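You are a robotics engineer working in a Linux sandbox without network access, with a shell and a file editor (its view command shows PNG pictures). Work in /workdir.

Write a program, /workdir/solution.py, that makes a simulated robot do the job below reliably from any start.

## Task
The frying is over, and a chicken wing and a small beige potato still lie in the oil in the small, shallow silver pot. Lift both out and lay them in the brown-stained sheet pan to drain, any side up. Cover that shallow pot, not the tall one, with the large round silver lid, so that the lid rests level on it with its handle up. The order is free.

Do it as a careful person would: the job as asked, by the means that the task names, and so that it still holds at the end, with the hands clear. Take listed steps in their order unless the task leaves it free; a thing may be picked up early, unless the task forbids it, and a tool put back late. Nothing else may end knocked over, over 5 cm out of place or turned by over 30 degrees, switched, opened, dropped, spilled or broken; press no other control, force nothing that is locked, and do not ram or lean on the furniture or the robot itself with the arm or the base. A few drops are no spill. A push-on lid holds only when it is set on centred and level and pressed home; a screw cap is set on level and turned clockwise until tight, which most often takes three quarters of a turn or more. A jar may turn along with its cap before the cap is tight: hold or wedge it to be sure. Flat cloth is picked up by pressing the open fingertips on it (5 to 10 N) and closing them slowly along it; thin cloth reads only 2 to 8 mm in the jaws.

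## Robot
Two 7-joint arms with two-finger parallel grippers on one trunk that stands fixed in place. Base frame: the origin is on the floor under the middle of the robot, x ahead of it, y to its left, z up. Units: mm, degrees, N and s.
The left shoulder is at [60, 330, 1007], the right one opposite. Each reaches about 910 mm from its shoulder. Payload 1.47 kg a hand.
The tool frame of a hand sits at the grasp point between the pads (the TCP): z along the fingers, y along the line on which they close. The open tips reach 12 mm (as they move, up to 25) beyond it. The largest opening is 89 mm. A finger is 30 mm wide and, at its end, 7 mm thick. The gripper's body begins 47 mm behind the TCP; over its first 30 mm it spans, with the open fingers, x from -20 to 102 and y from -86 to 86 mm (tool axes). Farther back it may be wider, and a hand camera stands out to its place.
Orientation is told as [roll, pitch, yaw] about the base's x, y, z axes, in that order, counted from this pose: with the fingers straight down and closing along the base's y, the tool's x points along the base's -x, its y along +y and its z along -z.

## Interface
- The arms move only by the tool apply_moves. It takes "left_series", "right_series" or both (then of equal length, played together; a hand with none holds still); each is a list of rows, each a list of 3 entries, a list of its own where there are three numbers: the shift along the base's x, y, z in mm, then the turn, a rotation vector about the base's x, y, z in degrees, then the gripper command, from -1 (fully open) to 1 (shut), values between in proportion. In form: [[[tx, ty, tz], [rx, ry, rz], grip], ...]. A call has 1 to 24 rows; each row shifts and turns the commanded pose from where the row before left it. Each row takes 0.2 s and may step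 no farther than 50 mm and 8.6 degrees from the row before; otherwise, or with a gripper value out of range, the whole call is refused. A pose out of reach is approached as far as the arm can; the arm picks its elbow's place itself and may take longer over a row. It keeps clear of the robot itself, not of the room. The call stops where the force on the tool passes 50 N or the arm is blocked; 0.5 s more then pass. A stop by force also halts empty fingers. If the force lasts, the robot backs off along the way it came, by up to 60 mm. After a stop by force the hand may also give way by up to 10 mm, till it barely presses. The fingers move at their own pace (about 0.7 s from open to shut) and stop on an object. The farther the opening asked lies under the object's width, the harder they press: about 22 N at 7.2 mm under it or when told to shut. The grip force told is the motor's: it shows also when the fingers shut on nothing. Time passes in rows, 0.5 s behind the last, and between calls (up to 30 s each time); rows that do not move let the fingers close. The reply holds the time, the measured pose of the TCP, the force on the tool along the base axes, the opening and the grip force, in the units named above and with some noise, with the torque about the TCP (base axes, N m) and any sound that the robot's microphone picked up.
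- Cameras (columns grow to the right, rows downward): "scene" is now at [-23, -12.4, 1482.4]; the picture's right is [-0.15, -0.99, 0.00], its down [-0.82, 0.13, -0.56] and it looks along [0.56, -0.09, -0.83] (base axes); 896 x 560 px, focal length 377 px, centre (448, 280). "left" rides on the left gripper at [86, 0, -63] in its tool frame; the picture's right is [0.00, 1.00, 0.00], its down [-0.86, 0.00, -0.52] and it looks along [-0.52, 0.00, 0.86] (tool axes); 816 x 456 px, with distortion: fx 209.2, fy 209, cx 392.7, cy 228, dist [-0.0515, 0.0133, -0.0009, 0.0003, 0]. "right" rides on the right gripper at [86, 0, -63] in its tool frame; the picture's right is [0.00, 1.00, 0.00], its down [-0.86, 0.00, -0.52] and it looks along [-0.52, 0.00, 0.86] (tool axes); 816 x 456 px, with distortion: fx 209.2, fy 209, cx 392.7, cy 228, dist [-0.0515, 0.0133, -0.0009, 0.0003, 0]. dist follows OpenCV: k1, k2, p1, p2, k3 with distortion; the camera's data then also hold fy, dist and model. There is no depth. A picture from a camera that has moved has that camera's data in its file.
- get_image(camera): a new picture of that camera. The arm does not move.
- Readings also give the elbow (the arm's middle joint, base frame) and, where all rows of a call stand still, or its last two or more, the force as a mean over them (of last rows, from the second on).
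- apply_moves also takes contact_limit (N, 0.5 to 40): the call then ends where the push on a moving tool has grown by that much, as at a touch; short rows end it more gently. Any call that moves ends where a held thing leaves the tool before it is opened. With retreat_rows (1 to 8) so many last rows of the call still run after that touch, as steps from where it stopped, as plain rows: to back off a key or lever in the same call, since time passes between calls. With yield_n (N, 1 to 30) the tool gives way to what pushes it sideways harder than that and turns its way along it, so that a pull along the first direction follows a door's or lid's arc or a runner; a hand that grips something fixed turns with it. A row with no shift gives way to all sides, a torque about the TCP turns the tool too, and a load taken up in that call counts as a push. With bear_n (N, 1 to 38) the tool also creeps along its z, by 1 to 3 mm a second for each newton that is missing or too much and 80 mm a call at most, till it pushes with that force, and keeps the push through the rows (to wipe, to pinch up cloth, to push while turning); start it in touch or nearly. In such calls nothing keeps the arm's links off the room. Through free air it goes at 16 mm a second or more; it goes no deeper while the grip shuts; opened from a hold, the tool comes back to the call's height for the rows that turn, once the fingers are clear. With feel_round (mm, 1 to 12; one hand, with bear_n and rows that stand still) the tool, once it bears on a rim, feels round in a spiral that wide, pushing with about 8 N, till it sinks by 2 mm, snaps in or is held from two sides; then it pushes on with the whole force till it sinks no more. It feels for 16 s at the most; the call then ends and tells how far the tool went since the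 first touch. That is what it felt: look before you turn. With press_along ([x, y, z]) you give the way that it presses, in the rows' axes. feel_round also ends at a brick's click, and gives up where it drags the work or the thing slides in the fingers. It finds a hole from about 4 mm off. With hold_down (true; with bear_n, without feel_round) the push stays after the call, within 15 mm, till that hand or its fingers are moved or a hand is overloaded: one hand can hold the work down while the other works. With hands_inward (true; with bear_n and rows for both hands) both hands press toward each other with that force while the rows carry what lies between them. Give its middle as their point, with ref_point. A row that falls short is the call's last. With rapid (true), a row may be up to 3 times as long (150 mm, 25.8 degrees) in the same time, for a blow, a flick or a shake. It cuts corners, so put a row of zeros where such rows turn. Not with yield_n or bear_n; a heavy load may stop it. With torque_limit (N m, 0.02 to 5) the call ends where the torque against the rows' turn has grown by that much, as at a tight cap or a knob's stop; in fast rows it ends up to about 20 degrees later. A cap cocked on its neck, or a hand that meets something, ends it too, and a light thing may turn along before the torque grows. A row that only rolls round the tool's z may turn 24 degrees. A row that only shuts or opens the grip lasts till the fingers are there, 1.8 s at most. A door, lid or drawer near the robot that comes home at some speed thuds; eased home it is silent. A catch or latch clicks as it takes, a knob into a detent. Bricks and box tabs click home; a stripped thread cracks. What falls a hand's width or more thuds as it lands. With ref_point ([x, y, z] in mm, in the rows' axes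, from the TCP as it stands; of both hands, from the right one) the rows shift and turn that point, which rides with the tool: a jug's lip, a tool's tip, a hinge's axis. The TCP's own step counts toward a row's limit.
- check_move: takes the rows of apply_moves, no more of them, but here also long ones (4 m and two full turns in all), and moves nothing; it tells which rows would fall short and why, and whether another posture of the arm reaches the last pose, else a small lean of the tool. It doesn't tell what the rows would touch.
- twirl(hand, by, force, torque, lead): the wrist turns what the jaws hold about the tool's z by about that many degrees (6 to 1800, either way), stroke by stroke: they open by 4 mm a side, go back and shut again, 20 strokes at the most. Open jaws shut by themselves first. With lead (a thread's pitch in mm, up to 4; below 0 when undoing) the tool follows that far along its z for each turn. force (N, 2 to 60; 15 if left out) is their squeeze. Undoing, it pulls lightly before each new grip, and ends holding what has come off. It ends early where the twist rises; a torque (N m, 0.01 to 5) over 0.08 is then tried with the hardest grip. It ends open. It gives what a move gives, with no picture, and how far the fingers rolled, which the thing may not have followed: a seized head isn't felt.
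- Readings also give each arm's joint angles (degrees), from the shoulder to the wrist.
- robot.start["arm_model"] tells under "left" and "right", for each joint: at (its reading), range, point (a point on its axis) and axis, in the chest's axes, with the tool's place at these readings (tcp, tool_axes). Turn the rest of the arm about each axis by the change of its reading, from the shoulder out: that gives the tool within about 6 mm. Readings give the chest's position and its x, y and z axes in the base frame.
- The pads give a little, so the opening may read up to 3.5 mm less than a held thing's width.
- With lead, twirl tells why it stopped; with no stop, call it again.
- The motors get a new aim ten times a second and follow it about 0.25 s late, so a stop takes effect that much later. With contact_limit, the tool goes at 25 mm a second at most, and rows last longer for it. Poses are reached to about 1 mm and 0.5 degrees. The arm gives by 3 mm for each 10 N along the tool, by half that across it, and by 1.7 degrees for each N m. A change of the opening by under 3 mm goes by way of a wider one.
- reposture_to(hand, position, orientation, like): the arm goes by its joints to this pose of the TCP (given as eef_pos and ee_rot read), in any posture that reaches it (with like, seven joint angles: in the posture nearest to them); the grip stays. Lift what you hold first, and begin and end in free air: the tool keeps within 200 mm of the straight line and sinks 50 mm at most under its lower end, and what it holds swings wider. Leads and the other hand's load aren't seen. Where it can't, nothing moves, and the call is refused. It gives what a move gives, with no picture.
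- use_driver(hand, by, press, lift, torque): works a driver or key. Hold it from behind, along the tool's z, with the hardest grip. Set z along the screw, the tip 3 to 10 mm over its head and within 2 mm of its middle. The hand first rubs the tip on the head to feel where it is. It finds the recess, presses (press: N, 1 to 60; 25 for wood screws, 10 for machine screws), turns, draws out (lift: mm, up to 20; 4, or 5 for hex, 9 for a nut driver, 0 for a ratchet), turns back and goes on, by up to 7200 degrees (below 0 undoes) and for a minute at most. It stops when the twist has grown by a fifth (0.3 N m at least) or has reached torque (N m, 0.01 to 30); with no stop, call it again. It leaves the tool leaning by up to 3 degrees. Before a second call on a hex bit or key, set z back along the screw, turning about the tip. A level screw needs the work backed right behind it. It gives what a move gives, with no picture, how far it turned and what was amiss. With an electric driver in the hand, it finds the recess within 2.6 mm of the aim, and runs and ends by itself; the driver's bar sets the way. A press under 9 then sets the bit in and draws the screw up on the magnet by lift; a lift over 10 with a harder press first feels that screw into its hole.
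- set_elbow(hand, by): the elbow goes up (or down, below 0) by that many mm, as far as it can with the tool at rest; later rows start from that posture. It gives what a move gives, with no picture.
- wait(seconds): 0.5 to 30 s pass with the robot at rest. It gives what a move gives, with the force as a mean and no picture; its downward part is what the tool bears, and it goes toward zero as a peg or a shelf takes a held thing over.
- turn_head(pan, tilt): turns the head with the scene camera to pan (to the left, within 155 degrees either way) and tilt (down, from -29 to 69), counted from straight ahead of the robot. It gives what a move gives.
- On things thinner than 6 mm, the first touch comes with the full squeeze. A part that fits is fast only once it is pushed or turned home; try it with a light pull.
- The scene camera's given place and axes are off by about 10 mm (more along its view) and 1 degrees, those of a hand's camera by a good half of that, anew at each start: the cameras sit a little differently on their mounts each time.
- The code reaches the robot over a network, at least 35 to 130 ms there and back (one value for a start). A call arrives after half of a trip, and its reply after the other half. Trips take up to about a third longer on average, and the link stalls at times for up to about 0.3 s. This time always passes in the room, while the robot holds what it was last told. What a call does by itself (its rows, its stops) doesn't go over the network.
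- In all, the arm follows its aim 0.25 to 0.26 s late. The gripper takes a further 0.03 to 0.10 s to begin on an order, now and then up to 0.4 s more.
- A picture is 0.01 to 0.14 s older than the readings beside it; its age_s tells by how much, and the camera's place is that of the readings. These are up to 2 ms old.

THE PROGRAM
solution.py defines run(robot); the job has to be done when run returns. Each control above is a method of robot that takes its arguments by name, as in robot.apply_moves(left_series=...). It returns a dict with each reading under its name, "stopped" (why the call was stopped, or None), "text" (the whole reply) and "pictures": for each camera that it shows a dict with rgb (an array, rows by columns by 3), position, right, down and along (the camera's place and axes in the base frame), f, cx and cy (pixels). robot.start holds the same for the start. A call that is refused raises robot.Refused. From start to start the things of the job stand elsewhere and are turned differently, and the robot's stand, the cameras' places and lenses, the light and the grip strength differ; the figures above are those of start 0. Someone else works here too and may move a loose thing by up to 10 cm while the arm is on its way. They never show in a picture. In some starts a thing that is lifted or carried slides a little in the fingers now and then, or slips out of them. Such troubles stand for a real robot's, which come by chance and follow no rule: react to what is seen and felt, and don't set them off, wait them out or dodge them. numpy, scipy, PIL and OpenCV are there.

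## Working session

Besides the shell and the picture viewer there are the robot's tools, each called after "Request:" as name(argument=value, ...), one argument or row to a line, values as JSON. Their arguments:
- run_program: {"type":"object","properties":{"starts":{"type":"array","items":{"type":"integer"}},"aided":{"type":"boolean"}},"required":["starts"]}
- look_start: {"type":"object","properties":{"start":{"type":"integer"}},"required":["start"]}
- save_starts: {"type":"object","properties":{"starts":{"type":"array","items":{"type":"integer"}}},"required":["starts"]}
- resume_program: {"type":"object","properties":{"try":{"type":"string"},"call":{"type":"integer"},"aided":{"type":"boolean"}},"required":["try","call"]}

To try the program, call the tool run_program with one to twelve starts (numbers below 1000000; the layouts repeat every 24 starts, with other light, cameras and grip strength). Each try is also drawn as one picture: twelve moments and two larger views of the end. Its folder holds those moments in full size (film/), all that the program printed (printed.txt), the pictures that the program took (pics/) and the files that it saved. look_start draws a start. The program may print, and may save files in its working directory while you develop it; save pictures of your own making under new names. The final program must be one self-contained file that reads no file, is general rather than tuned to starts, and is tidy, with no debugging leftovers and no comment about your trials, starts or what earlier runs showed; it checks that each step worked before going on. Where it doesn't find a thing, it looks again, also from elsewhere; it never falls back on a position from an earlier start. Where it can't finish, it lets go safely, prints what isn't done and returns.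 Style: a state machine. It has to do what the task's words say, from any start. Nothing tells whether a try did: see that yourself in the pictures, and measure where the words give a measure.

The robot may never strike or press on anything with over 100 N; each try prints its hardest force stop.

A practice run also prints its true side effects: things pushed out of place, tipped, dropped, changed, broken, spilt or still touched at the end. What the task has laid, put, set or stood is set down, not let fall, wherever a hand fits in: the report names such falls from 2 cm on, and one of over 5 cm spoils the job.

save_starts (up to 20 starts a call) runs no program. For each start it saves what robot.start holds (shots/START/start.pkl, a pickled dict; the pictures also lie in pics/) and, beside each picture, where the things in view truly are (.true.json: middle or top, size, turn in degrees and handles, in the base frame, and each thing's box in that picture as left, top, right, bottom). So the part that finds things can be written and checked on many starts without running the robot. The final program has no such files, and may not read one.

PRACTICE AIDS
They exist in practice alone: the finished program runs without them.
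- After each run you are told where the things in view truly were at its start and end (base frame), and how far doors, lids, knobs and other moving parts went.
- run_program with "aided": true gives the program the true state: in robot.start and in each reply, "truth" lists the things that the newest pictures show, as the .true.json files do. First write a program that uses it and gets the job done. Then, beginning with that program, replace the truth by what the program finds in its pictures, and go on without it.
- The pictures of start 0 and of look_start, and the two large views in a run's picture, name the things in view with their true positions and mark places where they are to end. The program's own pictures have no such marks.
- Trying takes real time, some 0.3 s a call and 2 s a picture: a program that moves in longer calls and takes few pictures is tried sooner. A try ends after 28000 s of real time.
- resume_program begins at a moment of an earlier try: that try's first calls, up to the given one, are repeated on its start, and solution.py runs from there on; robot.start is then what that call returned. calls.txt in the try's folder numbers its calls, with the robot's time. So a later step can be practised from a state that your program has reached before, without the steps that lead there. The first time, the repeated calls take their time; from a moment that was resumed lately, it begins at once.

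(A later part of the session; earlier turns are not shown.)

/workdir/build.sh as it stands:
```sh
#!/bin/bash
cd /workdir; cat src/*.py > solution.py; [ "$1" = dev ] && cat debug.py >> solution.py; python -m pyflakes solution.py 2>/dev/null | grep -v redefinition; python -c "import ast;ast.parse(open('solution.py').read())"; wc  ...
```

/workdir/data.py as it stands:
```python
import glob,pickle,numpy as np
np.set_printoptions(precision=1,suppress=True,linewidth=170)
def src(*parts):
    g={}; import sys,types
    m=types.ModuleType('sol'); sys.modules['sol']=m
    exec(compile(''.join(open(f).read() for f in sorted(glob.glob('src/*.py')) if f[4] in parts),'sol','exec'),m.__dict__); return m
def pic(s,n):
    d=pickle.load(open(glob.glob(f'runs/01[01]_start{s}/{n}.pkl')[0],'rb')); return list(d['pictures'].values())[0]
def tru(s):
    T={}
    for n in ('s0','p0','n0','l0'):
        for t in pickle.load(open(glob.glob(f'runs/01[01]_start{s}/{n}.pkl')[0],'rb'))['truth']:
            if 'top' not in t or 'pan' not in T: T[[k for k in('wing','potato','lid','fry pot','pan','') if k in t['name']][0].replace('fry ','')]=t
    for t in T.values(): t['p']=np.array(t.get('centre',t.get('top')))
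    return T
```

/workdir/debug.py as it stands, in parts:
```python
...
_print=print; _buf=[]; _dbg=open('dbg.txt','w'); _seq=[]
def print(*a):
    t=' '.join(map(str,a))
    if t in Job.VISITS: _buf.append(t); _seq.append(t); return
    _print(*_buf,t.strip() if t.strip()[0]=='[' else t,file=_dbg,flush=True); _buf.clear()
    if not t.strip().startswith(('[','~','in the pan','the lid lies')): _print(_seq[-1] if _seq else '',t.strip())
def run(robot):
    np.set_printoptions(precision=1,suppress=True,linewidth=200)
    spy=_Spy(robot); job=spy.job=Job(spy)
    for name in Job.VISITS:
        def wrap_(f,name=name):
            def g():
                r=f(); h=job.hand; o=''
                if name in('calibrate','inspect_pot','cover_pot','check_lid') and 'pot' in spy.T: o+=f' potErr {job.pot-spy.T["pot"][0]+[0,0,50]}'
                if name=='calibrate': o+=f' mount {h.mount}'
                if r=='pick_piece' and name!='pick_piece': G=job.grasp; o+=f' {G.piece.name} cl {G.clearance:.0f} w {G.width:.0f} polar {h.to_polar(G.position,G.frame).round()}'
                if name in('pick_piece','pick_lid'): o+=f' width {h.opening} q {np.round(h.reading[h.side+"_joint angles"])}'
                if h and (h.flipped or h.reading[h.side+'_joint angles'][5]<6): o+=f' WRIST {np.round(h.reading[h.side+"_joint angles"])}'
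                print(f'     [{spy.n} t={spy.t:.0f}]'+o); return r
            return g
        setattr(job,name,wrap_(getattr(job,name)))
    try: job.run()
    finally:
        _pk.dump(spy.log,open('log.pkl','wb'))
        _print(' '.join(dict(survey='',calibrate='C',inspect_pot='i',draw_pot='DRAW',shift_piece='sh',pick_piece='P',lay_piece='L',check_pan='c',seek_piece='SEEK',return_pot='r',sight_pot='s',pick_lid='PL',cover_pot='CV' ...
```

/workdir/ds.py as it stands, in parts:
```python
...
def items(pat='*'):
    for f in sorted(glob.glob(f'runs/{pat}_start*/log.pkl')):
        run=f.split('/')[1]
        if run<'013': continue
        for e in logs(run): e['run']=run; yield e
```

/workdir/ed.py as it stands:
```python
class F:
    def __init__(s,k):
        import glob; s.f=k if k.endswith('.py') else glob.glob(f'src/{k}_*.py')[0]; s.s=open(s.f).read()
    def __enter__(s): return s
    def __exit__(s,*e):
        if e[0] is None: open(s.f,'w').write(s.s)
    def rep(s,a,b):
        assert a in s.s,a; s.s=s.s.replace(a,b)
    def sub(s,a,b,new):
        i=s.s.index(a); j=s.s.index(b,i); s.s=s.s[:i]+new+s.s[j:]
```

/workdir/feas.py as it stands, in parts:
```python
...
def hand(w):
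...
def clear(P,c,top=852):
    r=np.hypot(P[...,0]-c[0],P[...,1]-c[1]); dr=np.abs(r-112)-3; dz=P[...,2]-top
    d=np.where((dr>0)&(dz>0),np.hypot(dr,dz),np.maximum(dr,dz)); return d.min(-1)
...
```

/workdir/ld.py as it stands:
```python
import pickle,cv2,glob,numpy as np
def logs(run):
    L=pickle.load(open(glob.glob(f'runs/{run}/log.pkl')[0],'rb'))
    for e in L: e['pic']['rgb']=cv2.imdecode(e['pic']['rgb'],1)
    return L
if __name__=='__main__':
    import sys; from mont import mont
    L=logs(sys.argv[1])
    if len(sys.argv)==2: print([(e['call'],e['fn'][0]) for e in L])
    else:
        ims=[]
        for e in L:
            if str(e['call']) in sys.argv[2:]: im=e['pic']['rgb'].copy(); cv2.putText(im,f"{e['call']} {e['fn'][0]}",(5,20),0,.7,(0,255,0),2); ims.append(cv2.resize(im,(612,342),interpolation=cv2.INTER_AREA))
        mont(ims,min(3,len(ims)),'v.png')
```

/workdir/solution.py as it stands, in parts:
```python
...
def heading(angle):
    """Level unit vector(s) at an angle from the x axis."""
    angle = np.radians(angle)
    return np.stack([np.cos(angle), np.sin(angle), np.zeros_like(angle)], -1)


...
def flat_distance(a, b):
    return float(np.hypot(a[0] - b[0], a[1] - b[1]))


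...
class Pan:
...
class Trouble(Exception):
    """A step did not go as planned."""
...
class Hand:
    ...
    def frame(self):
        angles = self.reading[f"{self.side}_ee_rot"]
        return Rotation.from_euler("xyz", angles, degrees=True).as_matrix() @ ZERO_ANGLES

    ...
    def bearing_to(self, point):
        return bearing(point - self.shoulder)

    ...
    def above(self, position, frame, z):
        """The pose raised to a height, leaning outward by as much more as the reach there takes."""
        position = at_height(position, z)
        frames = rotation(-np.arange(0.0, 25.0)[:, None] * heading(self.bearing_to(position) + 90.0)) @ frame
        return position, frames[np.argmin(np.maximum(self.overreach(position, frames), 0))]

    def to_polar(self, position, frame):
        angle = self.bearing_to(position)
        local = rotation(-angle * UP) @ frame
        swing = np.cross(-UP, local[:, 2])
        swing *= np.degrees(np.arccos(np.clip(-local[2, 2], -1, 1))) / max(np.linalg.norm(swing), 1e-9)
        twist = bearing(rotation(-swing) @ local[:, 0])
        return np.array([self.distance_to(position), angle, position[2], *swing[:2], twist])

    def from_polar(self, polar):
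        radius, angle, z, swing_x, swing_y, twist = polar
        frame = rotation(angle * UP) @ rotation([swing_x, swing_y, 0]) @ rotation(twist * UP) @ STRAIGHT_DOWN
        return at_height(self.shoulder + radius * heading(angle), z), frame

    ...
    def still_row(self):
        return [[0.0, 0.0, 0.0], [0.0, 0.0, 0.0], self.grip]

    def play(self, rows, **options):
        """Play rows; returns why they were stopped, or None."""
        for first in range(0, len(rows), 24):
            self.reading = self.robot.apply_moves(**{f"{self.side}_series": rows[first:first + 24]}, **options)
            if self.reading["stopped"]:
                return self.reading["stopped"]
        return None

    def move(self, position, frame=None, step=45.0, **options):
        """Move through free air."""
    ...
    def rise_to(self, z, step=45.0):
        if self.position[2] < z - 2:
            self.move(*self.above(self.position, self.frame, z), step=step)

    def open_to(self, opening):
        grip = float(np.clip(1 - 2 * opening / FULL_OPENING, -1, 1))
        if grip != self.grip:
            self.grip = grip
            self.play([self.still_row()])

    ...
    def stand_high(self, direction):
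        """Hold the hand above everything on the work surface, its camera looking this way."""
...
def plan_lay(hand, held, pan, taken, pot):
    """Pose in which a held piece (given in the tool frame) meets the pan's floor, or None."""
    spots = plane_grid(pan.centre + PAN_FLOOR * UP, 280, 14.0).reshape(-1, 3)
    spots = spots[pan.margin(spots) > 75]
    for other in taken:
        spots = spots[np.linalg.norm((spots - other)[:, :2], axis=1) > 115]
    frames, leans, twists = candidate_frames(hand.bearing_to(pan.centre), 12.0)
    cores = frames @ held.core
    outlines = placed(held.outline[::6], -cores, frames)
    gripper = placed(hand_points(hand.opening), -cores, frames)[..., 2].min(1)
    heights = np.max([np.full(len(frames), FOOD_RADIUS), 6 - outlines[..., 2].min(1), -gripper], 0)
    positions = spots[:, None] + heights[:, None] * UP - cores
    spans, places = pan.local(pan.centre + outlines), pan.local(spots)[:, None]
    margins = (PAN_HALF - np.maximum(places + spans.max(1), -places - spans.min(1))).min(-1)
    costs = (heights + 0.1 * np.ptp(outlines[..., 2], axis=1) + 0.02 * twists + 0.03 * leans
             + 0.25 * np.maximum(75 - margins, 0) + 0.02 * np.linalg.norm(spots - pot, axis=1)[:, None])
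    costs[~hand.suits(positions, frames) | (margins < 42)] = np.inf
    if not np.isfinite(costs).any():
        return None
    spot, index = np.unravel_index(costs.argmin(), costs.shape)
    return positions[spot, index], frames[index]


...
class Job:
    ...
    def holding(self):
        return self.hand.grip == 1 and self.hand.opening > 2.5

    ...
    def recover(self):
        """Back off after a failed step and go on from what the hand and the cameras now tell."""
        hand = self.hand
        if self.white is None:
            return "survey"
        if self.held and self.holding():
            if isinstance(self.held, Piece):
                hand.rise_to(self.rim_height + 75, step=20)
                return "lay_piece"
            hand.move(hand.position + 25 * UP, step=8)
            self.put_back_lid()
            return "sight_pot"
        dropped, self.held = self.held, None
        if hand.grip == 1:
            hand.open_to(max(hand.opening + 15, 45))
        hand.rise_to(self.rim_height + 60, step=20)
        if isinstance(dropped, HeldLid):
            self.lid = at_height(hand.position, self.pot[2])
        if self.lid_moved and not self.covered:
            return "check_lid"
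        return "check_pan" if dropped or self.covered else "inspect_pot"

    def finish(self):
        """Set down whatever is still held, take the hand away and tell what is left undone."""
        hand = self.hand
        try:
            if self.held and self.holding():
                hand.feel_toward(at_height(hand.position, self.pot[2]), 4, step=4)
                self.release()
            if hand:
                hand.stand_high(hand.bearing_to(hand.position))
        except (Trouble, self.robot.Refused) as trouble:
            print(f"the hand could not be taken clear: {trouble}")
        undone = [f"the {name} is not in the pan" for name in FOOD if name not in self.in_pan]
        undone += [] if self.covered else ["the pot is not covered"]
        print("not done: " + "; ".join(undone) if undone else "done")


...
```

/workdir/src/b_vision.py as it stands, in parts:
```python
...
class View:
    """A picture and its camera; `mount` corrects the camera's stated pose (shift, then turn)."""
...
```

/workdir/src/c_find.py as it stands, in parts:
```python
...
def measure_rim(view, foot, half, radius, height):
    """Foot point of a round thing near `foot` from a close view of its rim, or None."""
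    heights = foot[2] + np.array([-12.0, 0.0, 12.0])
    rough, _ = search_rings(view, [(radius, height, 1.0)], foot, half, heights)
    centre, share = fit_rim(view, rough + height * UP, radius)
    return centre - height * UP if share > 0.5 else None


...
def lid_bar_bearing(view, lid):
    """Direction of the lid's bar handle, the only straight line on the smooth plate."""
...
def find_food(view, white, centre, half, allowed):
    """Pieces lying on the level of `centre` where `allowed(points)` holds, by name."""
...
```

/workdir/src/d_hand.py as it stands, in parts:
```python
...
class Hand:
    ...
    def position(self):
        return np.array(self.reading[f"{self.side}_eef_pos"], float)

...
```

Request:
run_program(
  starts=[257,258,259,260,261,263,336,358,265,266],
)

```text
start 257: the program ran to its end; ended at 190 s after 120 calls; force stops 0; side effects: none; picture: runs/019_start257/film.png
truly, at the start (base frame, mm): stained sheet pan top [754.0, 106.0, 755.0], turned -135.0 degrees; new potato middle [873.0, -469.0, 771.0], turned -135.0 degrees; pot lid middle [444.0, -187.0, 775.0], turned 85.0 degrees; shallow fry pot middle [842.0, -431.0, 802.0], turned -45.0 degrees
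truly, at the end (base frame, mm): chicken wing middle [721.0, 63.0, 772.0], turned -92.0 degrees; stained sheet pan top [754.0, 106.0, 755.0], turned -135.0 degrees; new potato middle [811.0, -23.0, 771.0], turned -80.0 degrees; pot lid middle [843.0, -431.0, 875.0], turned -8.0 degrees; shallow fry pot middle [842.0, -431.0, 802.0], turned -45.0 degrees
truly, parts that move: yellow lighter trigger slides from 0 (shut) to 9 (open) mm: -0 at the start, -0 to -0 on the way, -0 at the end
check_pan done
 C i P L c i sh i P L c i r s PL CV cl c

start 258: the program ran to its end; ended at 227 s after 139 calls; force stops 0; side effects: none; picture: runs/019_start258/film.png
truly, at the start (base frame, mm): stained sheet pan top [408.0, 758.0, 755.0], turned -90.0 degrees; new potato middle [899.0, 436.0, 771.0], turned -90.0 degrees; pot lid middle [448.0, 309.0, 775.0], turned 12.0 degrees; shallow fry pot middle [850.0, 440.0, 802.0], turned 0.0 degrees
truly, at the end (base frame, mm): chicken wing middle [479.0, 797.0, 771.0], turned -121.0 degrees; stained sheet pan top [408.0, 758.0, 755.0], turned -90.0 degrees; new potato middle [532.0, 699.0, 771.0], turned -33.0 degrees; pot lid middle [852.0, 441.0, 875.0], turned -172.0 degrees; shallow fry pot middle [850.0, 440.0, 802.0], turned 0.0 degrees
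truly, parts that move: yellow lighter trigger slides from 0 (shut) to 9 (open) mm: -0 at the start, -0 to -0 on the way, -0 at the end
check_pan done
 C i P L c i sh i sh i P L c i r s PL CV cl c

start 259: the program ran to its end; ended at 189 s after 118 calls; force stops 0; side effects: none; picture: runs/019_start259/film.png
truly, at the start (base frame, mm): stained sheet pan top [754.0, 106.0, 755.0], turned -135.0 degrees; new potato middle [873.0, -469.0, 771.0], turned -135.0 degrees; pot lid middle [396.0, -55.0, 775.0], turned 129.0 degrees; shallow fry pot middle [842.0, -431.0, 802.0], turned -45.0 degrees; stained sheet pan middle [754.0, 106.0, 765.0], turned -134.0 degrees
truly, at the end (base frame, mm): chicken wing middle [714.0, 79.0, 771.0], turned -175.0 degrees; stained sheet pan top [754.0, 106.0, 755.0], turned -135.0 degrees; new potato middle [818.0, -14.0, 771.0], turned -85.0 degrees; pot lid middle [839.0, -432.0, 875.0], turned 172.0 degrees; shallow fry pot middle [842.0, -431.0, 802.0], turned -45.0 degrees
truly, parts that move: yellow lighter trigger slides from 0 (shut) to 9 (open) mm: -0 at the start, -0 to -0 on the way, -0 at the end
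check_pan done
 C i P L c i sh i P L c i r s PL CV cl c

start 260: the program ran to its end; ended at 187 s after 118 calls; force stops 0; side effects: none; picture: runs/019_start260/film.png
truly, at the start (base frame, mm): stained sheet pan top [754.0, 106.0, 755.0], turned -135.0 degrees; new potato middle [873.0, -469.0, 771.0], turned -135.0 degrees; pot lid middle [349.0, -123.0, 775.0], turned -175.0 degrees; shallow fry pot middle [842.0, -431.0, 802.0], turned -45.0 degrees; stained sheet pan middle [754.0, 106.0, 765.0], turned -134.0 degrees
truly, at the end (base frame, mm): chicken wing middle [696.0, 101.0, 771.0], turned -147.0 degrees; stained sheet pan top [754.0, 106.0, 755.0], turned -135.0 degrees; new potato middle [816.0, -15.0, 771.0], turned -71.0 degrees; pot lid middle [846.0, -432.0, 875.0], turned -7.0 degrees; shallow fry pot middle [842.0, -431.0, 802.0], turned -45.0 degrees
truly, parts that move: yellow lighter trigger slides from 0 (shut) to 9 (open) mm: -0 at the start, -0 to -0 on the way, -0 at the end; thermometer spring clip turns from -8 (shut) to 30 (open) degrees: -5.7 at the start, -5.7 to -5.7 on the way, -5.7 at the end
check_pan done
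 C i P L c i sh i P L c i r s PL CV cl c

start 261: the program ran to its end; ended at 187 s after 120 calls; force stops 0; side effects: none; picture: runs/019_start261/film.png
truly, at the start (base frame, mm): stained sheet pan top [754.0, 106.0, 755.0], turned -135.0 degrees; new potato middle [873.0, -469.0, 771.0], turned -135.0 degrees; pot lid middle [524.0, -242.0, 775.0], turned -132.0 degrees; shallow fry pot middle [842.0, -431.0, 802.0], turned -45.0 degrees
truly, at the end (base frame, mm): chicken wing middle [710.0, 87.0, 771.0], turned -151.0 degrees; stained sheet pan top [754.0, 106.0, 755.0], turned -135.0 degrees; new potato middle [799.0, -22.0, 771.0], turned -66.0 degrees; pot lid middle [840.0, -431.0, 875.0], turned -7.0 degrees; shallow fry pot middle [842.0, -431.0, 802.0], turned -45.0 degrees
truly, parts that move: yellow lighter trigger slides from 0 (shut) to 9 (open) mm: -0 at the start, -0 to -0 on the way, -0 at the end; thermometer spring clip turns from -8 (shut) to 30 (open) degrees: -5.7 at the start, -5.7 to -5.7 on the way, -5.7 at the end
check_pan done
 C i P L c i sh i P L c i r s PL CV cl c

start 263: the program ran to its end; ended at 195 s after 121 calls; force stops 0; side effects: none; picture: runs/019_start263/film.png
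truly, at the start (base frame, mm): stained sheet pan top [754.0, 106.0, 755.0], turned -135.0 degrees; new potato middle [873.0, -469.0, 771.0], turned -135.0 degrees; pot lid middle [379.0, -177.0, 775.0], turned 60.0 degrees; shallow fry pot middle [842.0, -431.0, 802.0], turned -45.0 degrees
truly, at the end (base frame, mm): chicken wing middle [726.0, 63.0, 771.0], turned -84.0 degrees; stained sheet pan top [754.0, 106.0, 755.0], turned -135.0 degrees; new potato middle [799.0, -20.0, 771.0], turned -65.0 degrees; pot lid middle [838.0, -431.0, 875.0], turned 173.0 degrees; shallow fry pot middle [842.0, -431.0, 802.0], turned -45.0 degrees
truly, parts that move: yellow lighter trigger slides from 0 (shut) to 9 (open) mm: -0 at the start, -0 to -0 on the way, -0 at the end
check_pan done
 C i P L c i sh i P L c i r s PL CV cl c

start 336: the program ran to its end; ended at 183 s after 118 calls; force stops 0; side effects: none; picture: runs/019_start336/film.png
truly, at the start (base frame, mm): stained sheet pan top [718.0, 0.0, 755.0], turned -135.0 degrees; new potato middle [838.0, -575.0, 771.0], turned -135.0 degrees; pot lid middle [316.0, -210.0, 775.0], turned -64.0 degrees; shallow fry pot middle [806.0, -537.0, 802.0], turned -45.0 degrees
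truly, at the end (base frame, mm): chicken wing middle [675.0, -4.0, 771.0], turned -154.0 degrees; stained sheet pan top [718.0, 0.0, 755.0], turned -135.0 degrees; new potato middle [743.0, -110.0, 771.0], turned -58.0 degrees; pot lid middle [807.0, -539.0, 875.0], turned -16.0 degrees; shallow fry pot middle [806.0, -537.0, 802.0], turned -45.0 degrees
truly, parts that move: yellow lighter trigger slides from 0 (shut) to 9 (open) mm: -0 at the start, -0 to -0 on the way, -0 at the end; thermometer spring clip turns from -8 (shut) to 30 (open) degrees: -5.7 at the start, -5.7 to -5.7 on the way, -5.7 at the end
check_pan done
 C i P L c i sh i P L c i r s PL CV cl c

start 358: the program ran to its end; ended at 188 s after 118 calls; force stops 0; side effects: none; picture: runs/019_start358/film.png
truly, at the start (base frame, mm): stained sheet pan top [754.0, 106.0, 755.0], turned -135.0 degrees; new potato middle [873.0, -469.0, 771.0], turned -135.0 degrees; pot lid middle [358.0, -147.0, 775.0], turned 62.0 degrees; shallow fry pot middle [842.0, -431.0, 802.0], turned -45.0 degrees
truly, at the end (base frame, mm): chicken wing middle [707.0, 87.0, 771.0], turned -151.0 degrees; stained sheet pan top [754.0, 106.0, 755.0], turned -135.0 degrees; new potato middle [794.0, -30.0, 771.0], turned -59.0 degrees; pot lid middle [842.0, -430.0, 875.0], turned 173.0 degrees; shallow fry pot middle [842.0, -431.0, 802.0], turned -45.0 degrees
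truly, parts that move: yellow lighter trigger slides from 0 (shut) to 9 (open) mm: -0 at the start, -0 to -0 on the way, -0 at the end; thermometer spring clip turns from -8 (shut) to 30 (open) degrees: -5.7 at the start, -5.7 to -5.7 on the way, -5.7 at the end
check_pan done
 C i P L c i sh i P L c i r s PL CV cl c

start 265: the program ran to its end; ended at 195 s after 121 calls; force stops 0; side effects: none; picture: runs/019_start265/film.png
truly, at the start (base frame, mm): stained sheet pan top [754.0, 106.0, 755.0], turned -135.0 degrees; new potato middle [873.0, -469.0, 771.0], turned -135.0 degrees; pot lid middle [375.0, -155.0, 775.0], turned -37.0 degrees; shallow fry pot middle [842.0, -431.0, 802.0], turned -45.0 degrees
truly, at the end (base frame, mm): chicken wing middle [710.0, 86.0, 771.0], turned -154.0 degrees; stained sheet pan top [754.0, 106.0, 755.0], turned -135.0 degrees; new potato middle [800.0, -20.0, 771.0], turned -65.0 degrees; pot lid middle [842.0, -432.0, 875.0], turned -8.0 degrees; shallow fry pot middle [842.0, -431.0, 802.0], turned -45.0 degrees
truly, parts that move: yellow lighter trigger slides from 0 (shut) to 9 (open) mm: -0 at the start, -0 to -0 on the way, -0 at the end; thermometer spring clip turns from -8 (shut) to 30 (open) degrees: -5.7 at the start, -5.7 to -5.7 on the way, -5.7 at the end
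check_pan done
 C i P L c i sh i P L c i r s PL CV cl c

start 266: the program ran to its end; ended at 191 s after 120 calls; force stops 0; side effects: none; picture: runs/019_start266/film.png
truly, at the start (base frame, mm): chicken wing middle [738.0, -544.0, 772.0], turned -135.0 degrees; stained sheet pan top [683.0, -35.0, 755.0], turned -135.0 degrees; new potato middle [803.0, -610.0, 771.0], turned -135.0 degrees; pot lid middle [342.0, -243.0, 775.0], turned -52.0 degrees; shallow fry pot middle [771.0, -573.0, 802.0], turned -45.0 degrees
truly, at the end (base frame, mm): chicken wing middle [739.0, -47.0, 771.0], turned -153.0 degrees; stained sheet pan top [683.0, -35.0, 755.0], turned -135.0 degrees; new potato middle [719.0, -150.0, 771.0], turned -61.0 degrees; pot lid middle [772.0, -573.0, 875.0], turned -19.0 degrees; shallow fry pot middle [771.0, -573.0, 802.0], turned -45.0 degrees
truly, parts that move: yellow lighter trigger slides from 0 (shut) to 9 (open) mm: -0 at the start, -0 to -0 on the way, -0 at the end; thermometer spring clip turns from -8 (shut) to 30 (open) degrees: -5.7 at the start, -5.7 to -5.7 on the way, -5.7 at the end
check_pan done
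 C i P L c i sh i P L c i r s PL CV cl c
```

```bash
cd /workdir && cat > t18.py <<'EOF'
from data import *
from ld import logs
import sys,json
m=src('a','b','c')
for run in sorted(glob.glob(f'runs/{sys.argv[1]}_start*/log.pkl')):
    L=logs(run.split('/')[1]); o=run.split('/')[1][9:]
    e=[e for e in L if e['fn'][0]=='look_into_pot'][0]; pot=e['pot']
    F=m.find_food(m.View(e['pic'],e['mount']),e['white'],pot+[0,0,3.5],115,lambda g:np.linalg.norm((g-pot)[...,:2],axis=-1)<113)
    o+=''.join(f' {k} {(f.core-pot)[:2].round()}' for k,f in F.items())
    for e in L:
        if e['fn'][0] in('locate_lid',):
            v=m.View(e['pic'],e['mount']); c=v.position+v.axes[:,2]*(752-v.position[2])/v.axes[2,2]
            l=m.measure_rim(v,c,150,165,12); o+=f' lid {l.round()} {m.lid_bar_bearing(v,l):.0f}'
    print(o)
EOF
python t18.py 019; grep -h "pick_piece\|pick_lid" runs/019_start*/dbg.txt | grep -o "width [0-9.]*" | cut -d' ' -f2 | xargs
```

```text
257 potato [ 34. -32.] wing [-20.  42.] lid [ 445. -187.  751.] 83
258 potato [47.  2.] wing [-43.  16.] lid [449. 309. 753.] 12
259 potato [ 34. -33.] wing [-20.  42.] lid [397. -57. 752.] 130
260 potato [ 34. -32.] wing [-19.  42.] lid [ 350. -123.  751.] 5
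261 potato [ 33. -33.] wing [-20.  42.] lid [ 523. -242.  751.] 47
263 potato [ 34. -33.] wing [-19.  42.] lid [ 378. -178.  752.] 57
265 potato [ 34. -32.] wing [-20.  42.] lid [ 374. -156.  752.] 142
266 potato [ 33. -32.] wing [-20.  42.] lid [ 343. -243.  752.] 129
336 potato [ 34. -33.] wing [-19.  42.] lid [ 315. -210.  752.] 117
358 potato [ 34. -33.] wing [-19.  42.] lid [ 357. -147.  752.] 60
51.2 34.0 7.7 51.6 29.8 7.6 51.0 31.6 7.2 51.2 30.8 7.6 51.7 31.1 7.6 51.7 30.9 7.5 51.7 31.9 7.7 50.7 33.4 7.5 51.4 31.1 7.7 51.1 30.4 7.5
```

View /workdir/runs/019_start258/film.png

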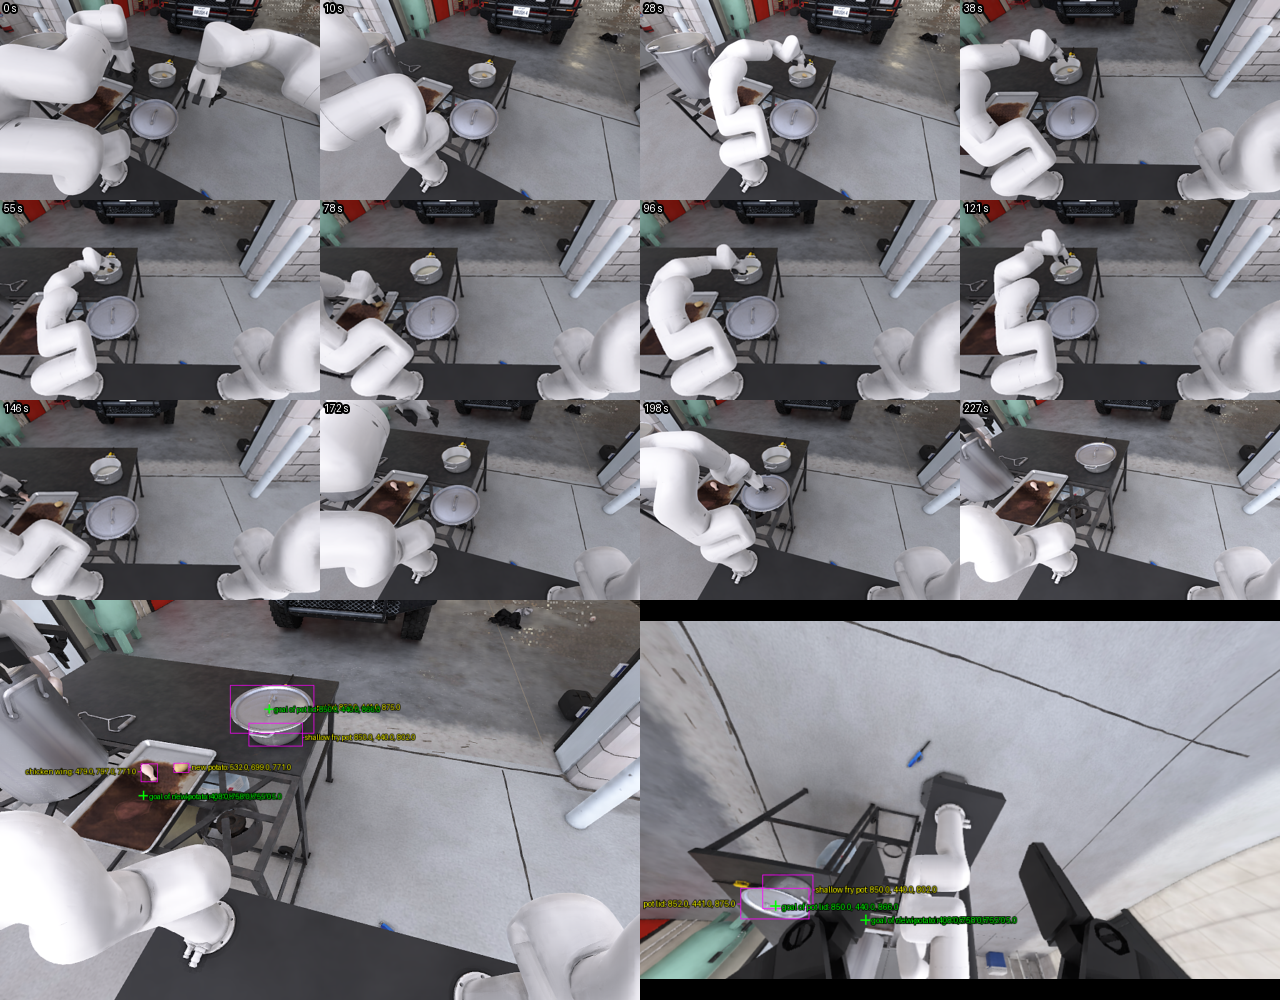

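```bash
cd /workdir && cat > /tmp/e.py <<'EOF'
from ed import F
with F('e') as f:
    f.rep('''    costs = (heights + 0.1 * np.ptp(outlines[..., 2], axis=1) + 0.02 * twists + 0.03 * leans
             + 0.25 * np.maximum(75 - margins, 0) + 0.02 * np.linalg.norm(spots - pot, axis=1)[:, None])
''','''    off_middle = np.maximum(np.linalg.norm(spots - pan.centre, axis=1) - 65, 0)
    costs = (heights + 0.1 * np.ptp(outlines[..., 2], axis=1) + 0.02 * twists + 0.03 * leans
             + 0.25 * np.maximum(75 - margins, 0)
             + (0.06 * off_middle + 0.02 * np.linalg.norm(spots - pot, axis=1))[:, None])
''')
with F('f') as f:
    f.rep("hand.stand_high(hand.bearing_to(hand.position))","hand.stand_high(hand.bearing_to(hand.position if self.pot is None else self.pot))")
    f.rep('''            return "survey"
        if self.held and self.holding():''','''            return "survey"
        hand.play([hand.still_row()] * 3)
        if self.held and self.holding():''')
with F('debug.py') as f:
    f.rep("    try: job.run()","    if 'truth' in robot.start and 'inject' in globals(): inject(job,spy)\n    try: job.run()")
with F('build.sh.py') if False else open('build.sh','w') as f:
    f.write('''#!/bin/bash
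cd /workdir; cat src/*.py > solution.py; [ -n "$1" ] && cat debug.py >> solution.py; [ "$1" = inj ] && cat inject.py >> solution.py; python -c "import ast;ast.parse(open('solution.py').read())"; wc -l solution.py
''')
EOF
python /tmp/e.py; python t6.py | grep lay | sed 's/.*lay \[/[/'; cat > inject.py <<'EOF'

LIDS={(316,-210):0,(375,-155):1,(342,-243):2,(371,-153):3,(442,305):4,(373,-110):5,(389,-68):6,(292,-249):7,(327,-327):8,(315,-228):9,(395,-102):10,(484,-232):11,(320,-272):12,(281,-224):13,(508,-41):14,(364,-146):15,(429,-163):16,(444,-187):17,(448,309):18,(396,-55):19,(349,-123):20,(524,-242):21,(358,-147):22,(379,-177):23}
def inject(job,spy):
    lay=LIDS[min(LIDS,key=lambda k:flat_distance(k,spy.T['lid'][0]))]; todo=list(PLAN.get(lay,[])); _print('layout',lay,todo)
    carry=job.carry; cnt=Counter()
    def let_go():
        h=job.hand; h.open_to(h.opening+25); h.open_to(0); job.last_held_at=h.position; raise Trouble('(injected slip)')
    def c(position,frame=None,step=30.0):
        h=job.hand; name=getattr(job.held,'name','lid'); key=(_seq[-1],name); cnt[key]+=1
        if todo and todo[0][:3]==(*key,cnt[key]):
            t=todo.pop(0); frame=h.frame if frame is None else frame
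            if isinstance(t[3],float): h.move(*h.from_polar(h.to_polar(h.position,h.frame)*(1-t[3])+t[3]*h.to_polar(position,frame)),step)
            else:
                p=job.pot+t[3][0]*heading(h.bearing_to(job.pot)+t[3][1]); h.rise_to(job.rim_height+25); h.move(*h.above(p-h.frame@job.held.core,h.frame,job.rim_height+25))
            cnt.clear(); let_go()
        carry(position,frame,step)
    job.carry=c
    def once(name,fn,after=False):
        f=getattr(job,name); done=[]
        def g(*a):
            if not done and not after: done.append(1); fn()
            r=f(*a)
            if not done: done.append(1); fn()
            return r
        setattr(job,name,g)
    for t in list(todo):
        if t[0]=='lid_off':
            todo.remove(t); once('track_pot',lambda t=t:setattr(job,'pot',job.pot+t[1]),True)
        if t[0]=='lid_moved':
            todo.remove(t); once('locate_lid',lambda t=t:setattr(job,'lid',job.lid+t[1]),True)
        if t[0]=='pan_moved':
            todo.remove(t); once('lay_piece',lambda t=t:setattr(job,'pan',Pan(job.pan.centre+t[1],job.pan.yaw+10)))
PLAN={0:[('lay_piece','potato',1,0.45),('lay_piece','wing',1,0.4),('lid_off',[25,25,0])],
 1:[('lay_piece','potato',1,1.0),('lay_piece','wing',1,0.85),('cover_pot','lid',1,0.6)],
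 2:[('pick_piece','potato',2,(80,170)),('lid_moved',[60,70,0]),('pan_moved',[-70,60,0]),('cover_pot','lid',3,0.55)],
 4:[('pick_piece','potato',2,(80,80)),('lay_piece','wing',1,0.45),('cover_pot','lid',3,0.85)]}
EOF
./build.sh inj
```

```text
[691. 784.  15.   6.   6.] [ 59. -21.] 17 plan_lay 0.2s 103MB
[649. 785.  15.  -5.  -4.] [-60. -19.] 17 plan_lay 0.1s 103MB
[565. 786.  16.   2.   7.] [ 56. -29.] 17 plan_lay 0.1s 103MB
[515. 791.  10. -12.  -5.] [-56.   1.] 17 plan_lay 0.1s 103MB
1425 solution.py
```

Request:
run_program(
  starts=[0,1,2,4],
  aided=true,
)

```text
start 0: the program ran to its end; ended at 259 s after 178 calls; force stops 0; side effects: potato on the floor; potato was dropped, not set down; drumette was dropped, not set down; chicken wing was let fall 13 cm into its place; picture: runs/020_start0/film.png
truly, at the start (base frame, mm): chicken wing middle [773.0, -508.0, 772.0], turned -135.0 degrees; stained sheet pan top [718.0, 0.0, 755.0], turned -135.0 degrees; new potato middle [838.0, -575.0, 771.0], turned -135.0 degrees; pot lid middle [316.0, -210.0, 775.0], turned -64.0 degrees; shallow fry pot middle [806.0, -537.0, 802.0], turned -45.0 degrees
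truly, at the end (base frame, mm): chicken wing middle [1012.0, -322.0, 763.0], turned -4.0 degrees; stained sheet pan top [718.0, 0.0, 755.0], turned -135.0 degrees; new potato middle [473.0, -194.0, 15.0], turned 90.0 degrees; pot lid middle [825.0, -511.0, 875.0], turned -13.0 degrees; shallow fry pot middle [806.0, -537.0, 802.0], turned -45.0 degrees
truly, parts that move: yellow lighter trigger slides from 0 (shut) to 9 (open) mm: -0 at the start, -0 to -0 on the way, -0 at the end
layout 0 [('lay_piece', 'potato', 1, 0.45), ('lay_piece', 'wing', 1, 0.4), ('lid_off', [25, 25, 0])]
lay_piece !  heard: thud 31
lay_piece !  heard: thud, thud 32
lay_piece (injected slip)
lay_piece !  heard: thud 77
lay_piece (injected slip)
seek_piece the potato is out of sight or reach
seek_piece the wing is out of sight or reach
check_pan not done: the potato is not in the pan; the wing is not in the pan
 C i P L REC c i sh i sh i P L REC c i SEEK c i SEEK c i r s PL CV cl c

start 1: the program ran to its end; ended at 203 s after 131 calls; force stops 0; side effects: drumette was dropped, not set down; potato was dropped, not set down; chicken wing was let fall 13 cm into its place; new potato was let fall 13 cm into its place; picture: runs/020_start1/film.png
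truly, at the start (base frame, mm): stained sheet pan top [754.0, 106.0, 755.0], turned -135.0 degrees; new potato middle [873.0, -469.0, 771.0], turned -135.0 degrees; pot lid middle [375.0, -155.0, 775.0], turned -37.0 degrees; shallow fry pot middle [842.0, -431.0, 802.0], turned -45.0 degrees
truly, at the end (base frame, mm): chicken wing middle [742.0, 18.0, 767.0], turned -145.0 degrees; stained sheet pan top [754.0, 106.0, 755.0], turned -135.0 degrees; new potato middle [800.0, 26.0, 767.0], turned -103.0 degrees; pot lid middle [840.0, -432.0, 875.0], turned -8.0 degrees; shallow fry pot middle [842.0, -431.0, 802.0], turned -45.0 degrees
truly, parts that move: yellow lighter trigger slides from 0 (shut) to 9 (open) mm: -0 at the start, -0 to -0 on the way, -0 at the end
layout 1 [('lay_piece', 'potato', 1, 1.0), ('lay_piece', 'wing', 1, 0.85), ('cover_pot', 'lid', 1, 0.6)]
lay_piece !  heard: thud 31
lay_piece (injected slip)
lay_piece (injected slip)
cover_pot (injected slip)
check_lid the lid is not on the pot
check_pan done
 C i P L REC c i sh i P L REC c i r s PL CV REC cl PL CV cl c

start 2: the program ran to its end; ended at 254 s after 172 calls; force stops 0; side effects: potato was dropped, not set down; new potato was let fall 9 cm into its place; picture: runs/020_start2/film.png
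truly, at the start (base frame, mm): stained sheet pan top [683.0, -35.0, 755.0], turned -135.0 degrees; new potato middle [803.0, -610.0, 771.0], turned -135.0 degrees; pot lid middle [342.0, -243.0, 775.0], turned -52.0 degrees; shallow fry pot middle [771.0, -573.0, 802.0], turned -45.0 degrees
truly, at the end (base frame, mm): chicken wing middle [692.0, -95.0, 771.0], turned -154.0 degrees; stained sheet pan top [683.0, -35.0, 755.0], turned -135.0 degrees; new potato middle [656.0, -530.0, 771.0], turned -101.0 degrees; pot lid middle [342.0, -243.0, 775.0], turned -52.0 degrees; shallow fry pot middle [731.0, -563.0, 802.0], turned -43.0 degrees
truly, parts that move: yellow lighter trigger slides from 0 (shut) to 9 (open) mm: -0 at the start, -0 to -0 on the way, -0 at the end; thermometer spring clip turns from -8 (shut) to 30 (open) degrees: -5.7 at the start, -5.7 to -5.7 on the way, -5.7 at the end
layout 2 [('pick_piece', 'potato', 2, (80, 170)), ('lid_moved', [60, 70, 0]), ('pan_moved', [-70, 60, 0]), ('cover_pot', 'lid', 3, 0.55)]
pick_piece (injected slip)
inspect_pot no way to reach the food in the pot
inspect_pot no way to reach the food in the pot
inspect_pot no way to reach the food in the pot
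inspect_pot no way to reach the food in the pot
inspect_pot no way to reach the food in the pot
inspect_pot no way to reach the food in the pot
inspect_pot no way to reach the food in the pot
inspect_pot no way to reach the food in the pot
inspect_pot no way to reach the food in the pot
inspect_pot no way to reach the food in the pot
inspect_pot no way to reach the food in the pot
inspect_pot no way to reach the food in the pot
inspect_pot no way to reach the food in the pot
inspect_pot no way to reach the food in the pot
inspect_pot no way to reach the food in the pot
inspect_pot no way to reach the food in the pot
inspect_pot no way to reach the food in the pot
inspect_pot no way to reach the food in the pot
inspect_pot no way to reach the food in the pot
inspect_pot no way to reach the food in the pot
inspect_pot giving up after too many attempts at recover
inspect_pot not done: the potato is not in the pan; the pot is not covered
 C i P REC c i sh i P L c i DRAW i REC i REC i REC i REC i REC i REC i REC i REC i REC i REC i REC i REC i REC i REC i REC i REC i REC i REC i REC i

start 4: the program ran to its end; ended at 330 s after 208 calls; force stops 0; side effects: drumette was dropped, not set down; chicken wing was let fall 14 cm into its place; picture: runs/020_start4/film.png
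truly, at the start (base frame, mm): stained sheet pan top [408.0, 758.0, 755.0], turned -90.0 degrees; new potato middle [899.0, 436.0, 771.0], turned -90.0 degrees; pot lid middle [442.0, 305.0, 775.0], turned -56.0 degrees; shallow fry pot middle [850.0, 440.0, 802.0], turned 0.0 degrees; stained sheet pan middle [408.0, 758.0, 765.0], turned -89.0 degrees
truly, at the end (base frame, mm): chicken wing middle [559.0, 640.0, 768.0], turned -6.0 degrees; stained sheet pan top [408.0, 758.0, 755.0], turned -90.0 degrees; new potato middle [456.0, 734.0, 771.0], turned 23.0 degrees; pot lid middle [843.0, 444.0, 875.0], turned -172.0 degrees; shallow fry pot middle [842.0, 445.0, 802.0], turned 4.0 degrees
truly, parts that move: yellow lighter trigger slides from 0 (shut) to 9 (open) mm: -0 at the start, -0 to -0 on the way, -0 at the end
layout 4 [('pick_piece', 'potato', 2, (80, 80)), ('lay_piece', 'wing', 1, 0.45), ('cover_pot', 'lid', 3, 0.85)]
pick_piece !  heard: thud 41
pick_piece (injected slip)
lay_piece (injected slip)
cover_pot (injected slip)
check_pan done
 C i P REC c i DRAW i sh i P L c i sh i P L REC c i r i r s PL CV REC cl PL CV cl c
```

```bash
cd /workdir; tail -12 runs/020_start0/dbg.txt; python ld.py 020_start0 | tr -d "'" | cut -c1-1200; cat runs/020_start4/dbg.txt | cut -c1-170 | tail -42
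```

```text
check_pan   in the pan: []
[137 t=194]
inspect_pot [139 t=199] potErr [-0.5 -0.1 -1.6]
return_pot [139 t=199]
sight_pot [145 t=206]
pick_lid [157 t=225] width 7.5 q [-26. -49.  74. 161.  36.  48.  74.]
cover_pot [166 t=243] potErr [24.5 24.9 -1.6]
check_lid   the lid lies 8 mm off the pot's middle
[173 t=250] potErr [24.5 24.9 -1.6]
check_pan   in the pan: []
[175 t=253]
not done: the potato is not in the pan; the wing is not in the pan
[(5, head_view), (9, calibrate), (11, calibrate), (13, calibrate), (15, calibrate), (16, head_view), (18, look_into_pot), (21, still_there), (37, look_from_above), (39, look_from_above), (41, look_from_above), (43, look_into_pot), (45, still_there), (54, look_into_pot), (56, still_there), (64, look_into_pot), (67, still_there), (83, look_from_above), (85, look_from_above), (87, look_from_above), (89, look_into_pot), (91, look_into_pot), (93, look_into_pot), (95, look_from_above), (97, look_from_above), (99, look_from_above), (101, look_from_above), (103, look_from_above), (105, look_from_above), (107, look_from_above), (109, look_from_above), (111, look_into_pot), (113, look_into_pot), (115, look_into_pot), (117, look_from_above), (119, look_from_above), (122, look_from_above), (124, look_from_above), (127, look_from_above), (129, look_from_above), (132, look_from_above), (134, look_from_above), (137, look_from_above), (139, look_into_pot), (144, head_view), (145, sight_pot), (146, head_view), (148, locate_lid), (152, pick_lid), (160, head_view), (169, look_from_above), (173, head_view), (175, look_from_above)]
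check_pan   in the pan: []
[52 t=81]
inspect_pot [54 t=86] potErr [-0.1 -0.2 -0.2]
draw_pot    ~ wing [806. 437. 772.] -> [767. 411. 772.] yaw -88.0 tilt 14 call 61
   ~ potato [843. 504. 771.] -> [802. 483. 772.] yaw -96.0 tilt 9 call 61
   ~ pot [850. 440. 802.] -> [811. 415. 802.] yaw 1.0 tilt 0 call 61
[63 t=104]
inspect_pot [66 t=109] potErr [-0.5 -0.3 -0.2]
shift_piece    ~ wing [767. 411. 772.] -> [788. 403. 771.] yaw -95.0 tilt 27 call 72
[73 t=124]
inspect_pot [76 t=127] potErr [-0.4 -0.4 -0.2] potato cl 9 w 45 polar [756.  11. 788.  11. -11. -76.]
pick_piece [87 t=146] width 42.4 q [-19.  61.  32.  39. -43.  74. -61.]
lay_piece [95 t=161]
check_pan   in the pan: ['potato']
[99 t=164]
inspect_pot [101 t=169] potErr [-0.3 -0.4 -0.2]
shift_piece    ~ wing [788. 403. 771.] -> [810. 394. 771.] yaw -97.0 tilt 23 call 107
[108 t=182]
inspect_pot [111 t=185] potErr [-0.4 -0.3 -0.2] wing cl 20 w 38 polar [754.   6. 786.   6. -10.  77.]
pick_piece [122 t=204] width 31.9 q [ -6.  56.   5.  44. -12.  67.  83.]
lay_piece   (injected slip)
recover [127 t=211]
check_pan   in the pan: ['potato', 'wing']
[130 t=215]
inspect_pot [132 t=219] potErr [-0.5 -0.7 -0.2]
return_pot    ~ pot [811. 415. 802.] -> [842. 445. 802.] yaw 4.0 tilt 0 call 139
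[141 t=236]
inspect_pot [144 t=242] potErr [-0.1 -0.2 -0.2]
return_pot [144 t=242]
sight_pot [150 t=248]
pick_lid [162 t=268] width 7.7 q [-48.  20.  63. 128. -34.  68. 162.]
cover_pot   (injected slip)
recover [171 t=282]
check_lid   the lid lies 56 mm off the pot's middle
[178 t=289] potErr [-0.1 -0.2 -0.2]
pick_lid [189 t=304] width 7.4 q [-39.  50.  51.  74. -54.  54.  38.]
cover_pot [196 t=314] potErr [-0.1 -0.2 -0.2]
check_lid   the lid lies 1 mm off the pot's middle
[203 t=321] potErr [-0.1 -0.2 -0.2]
check_pan   in the pan: ['potato', 'wing']
[205 t=324]
done
```

View /workdir/runs/020_start0/film.png

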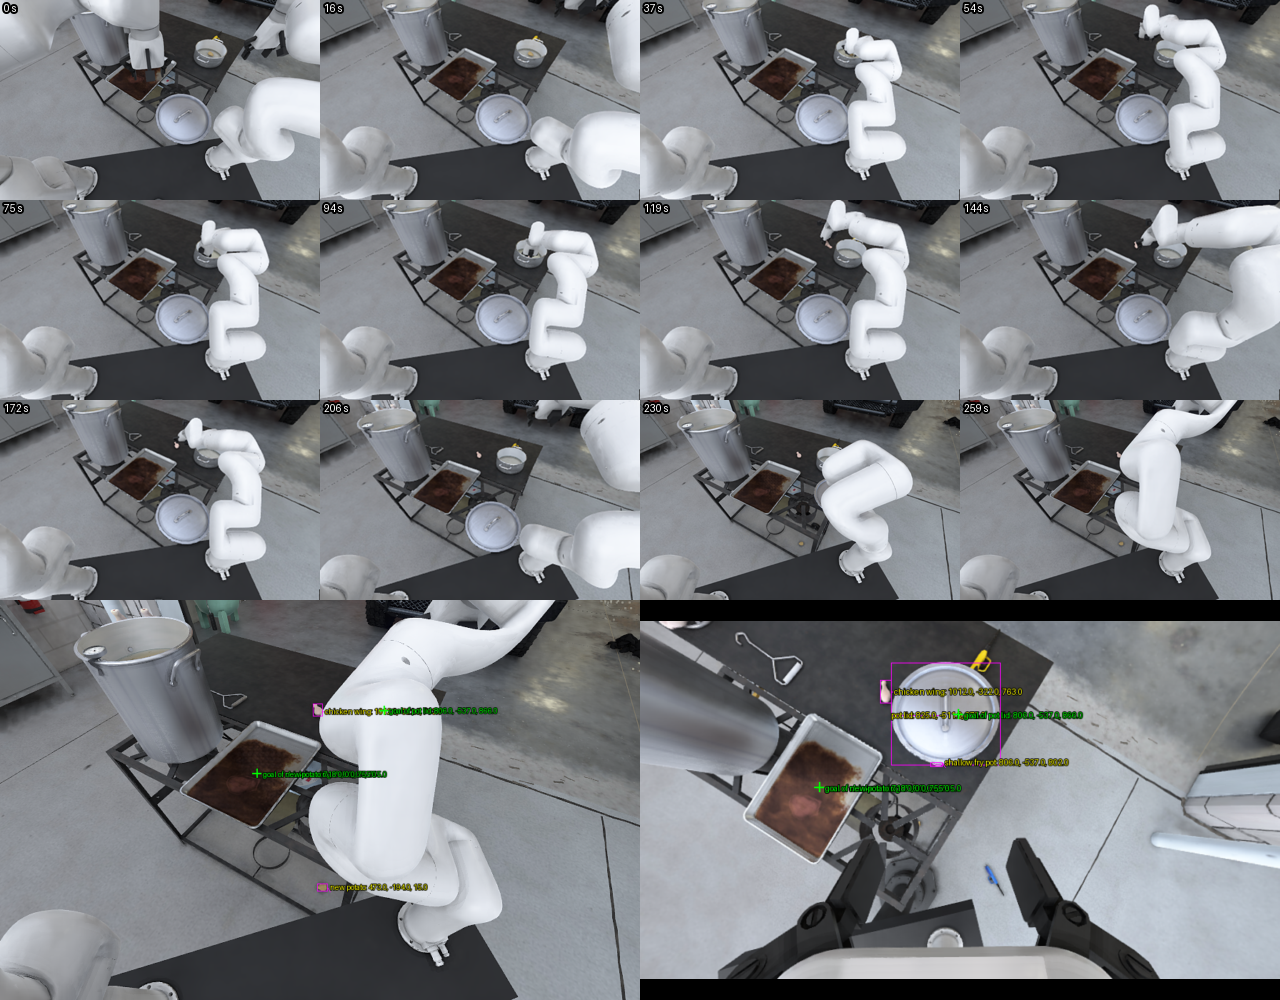

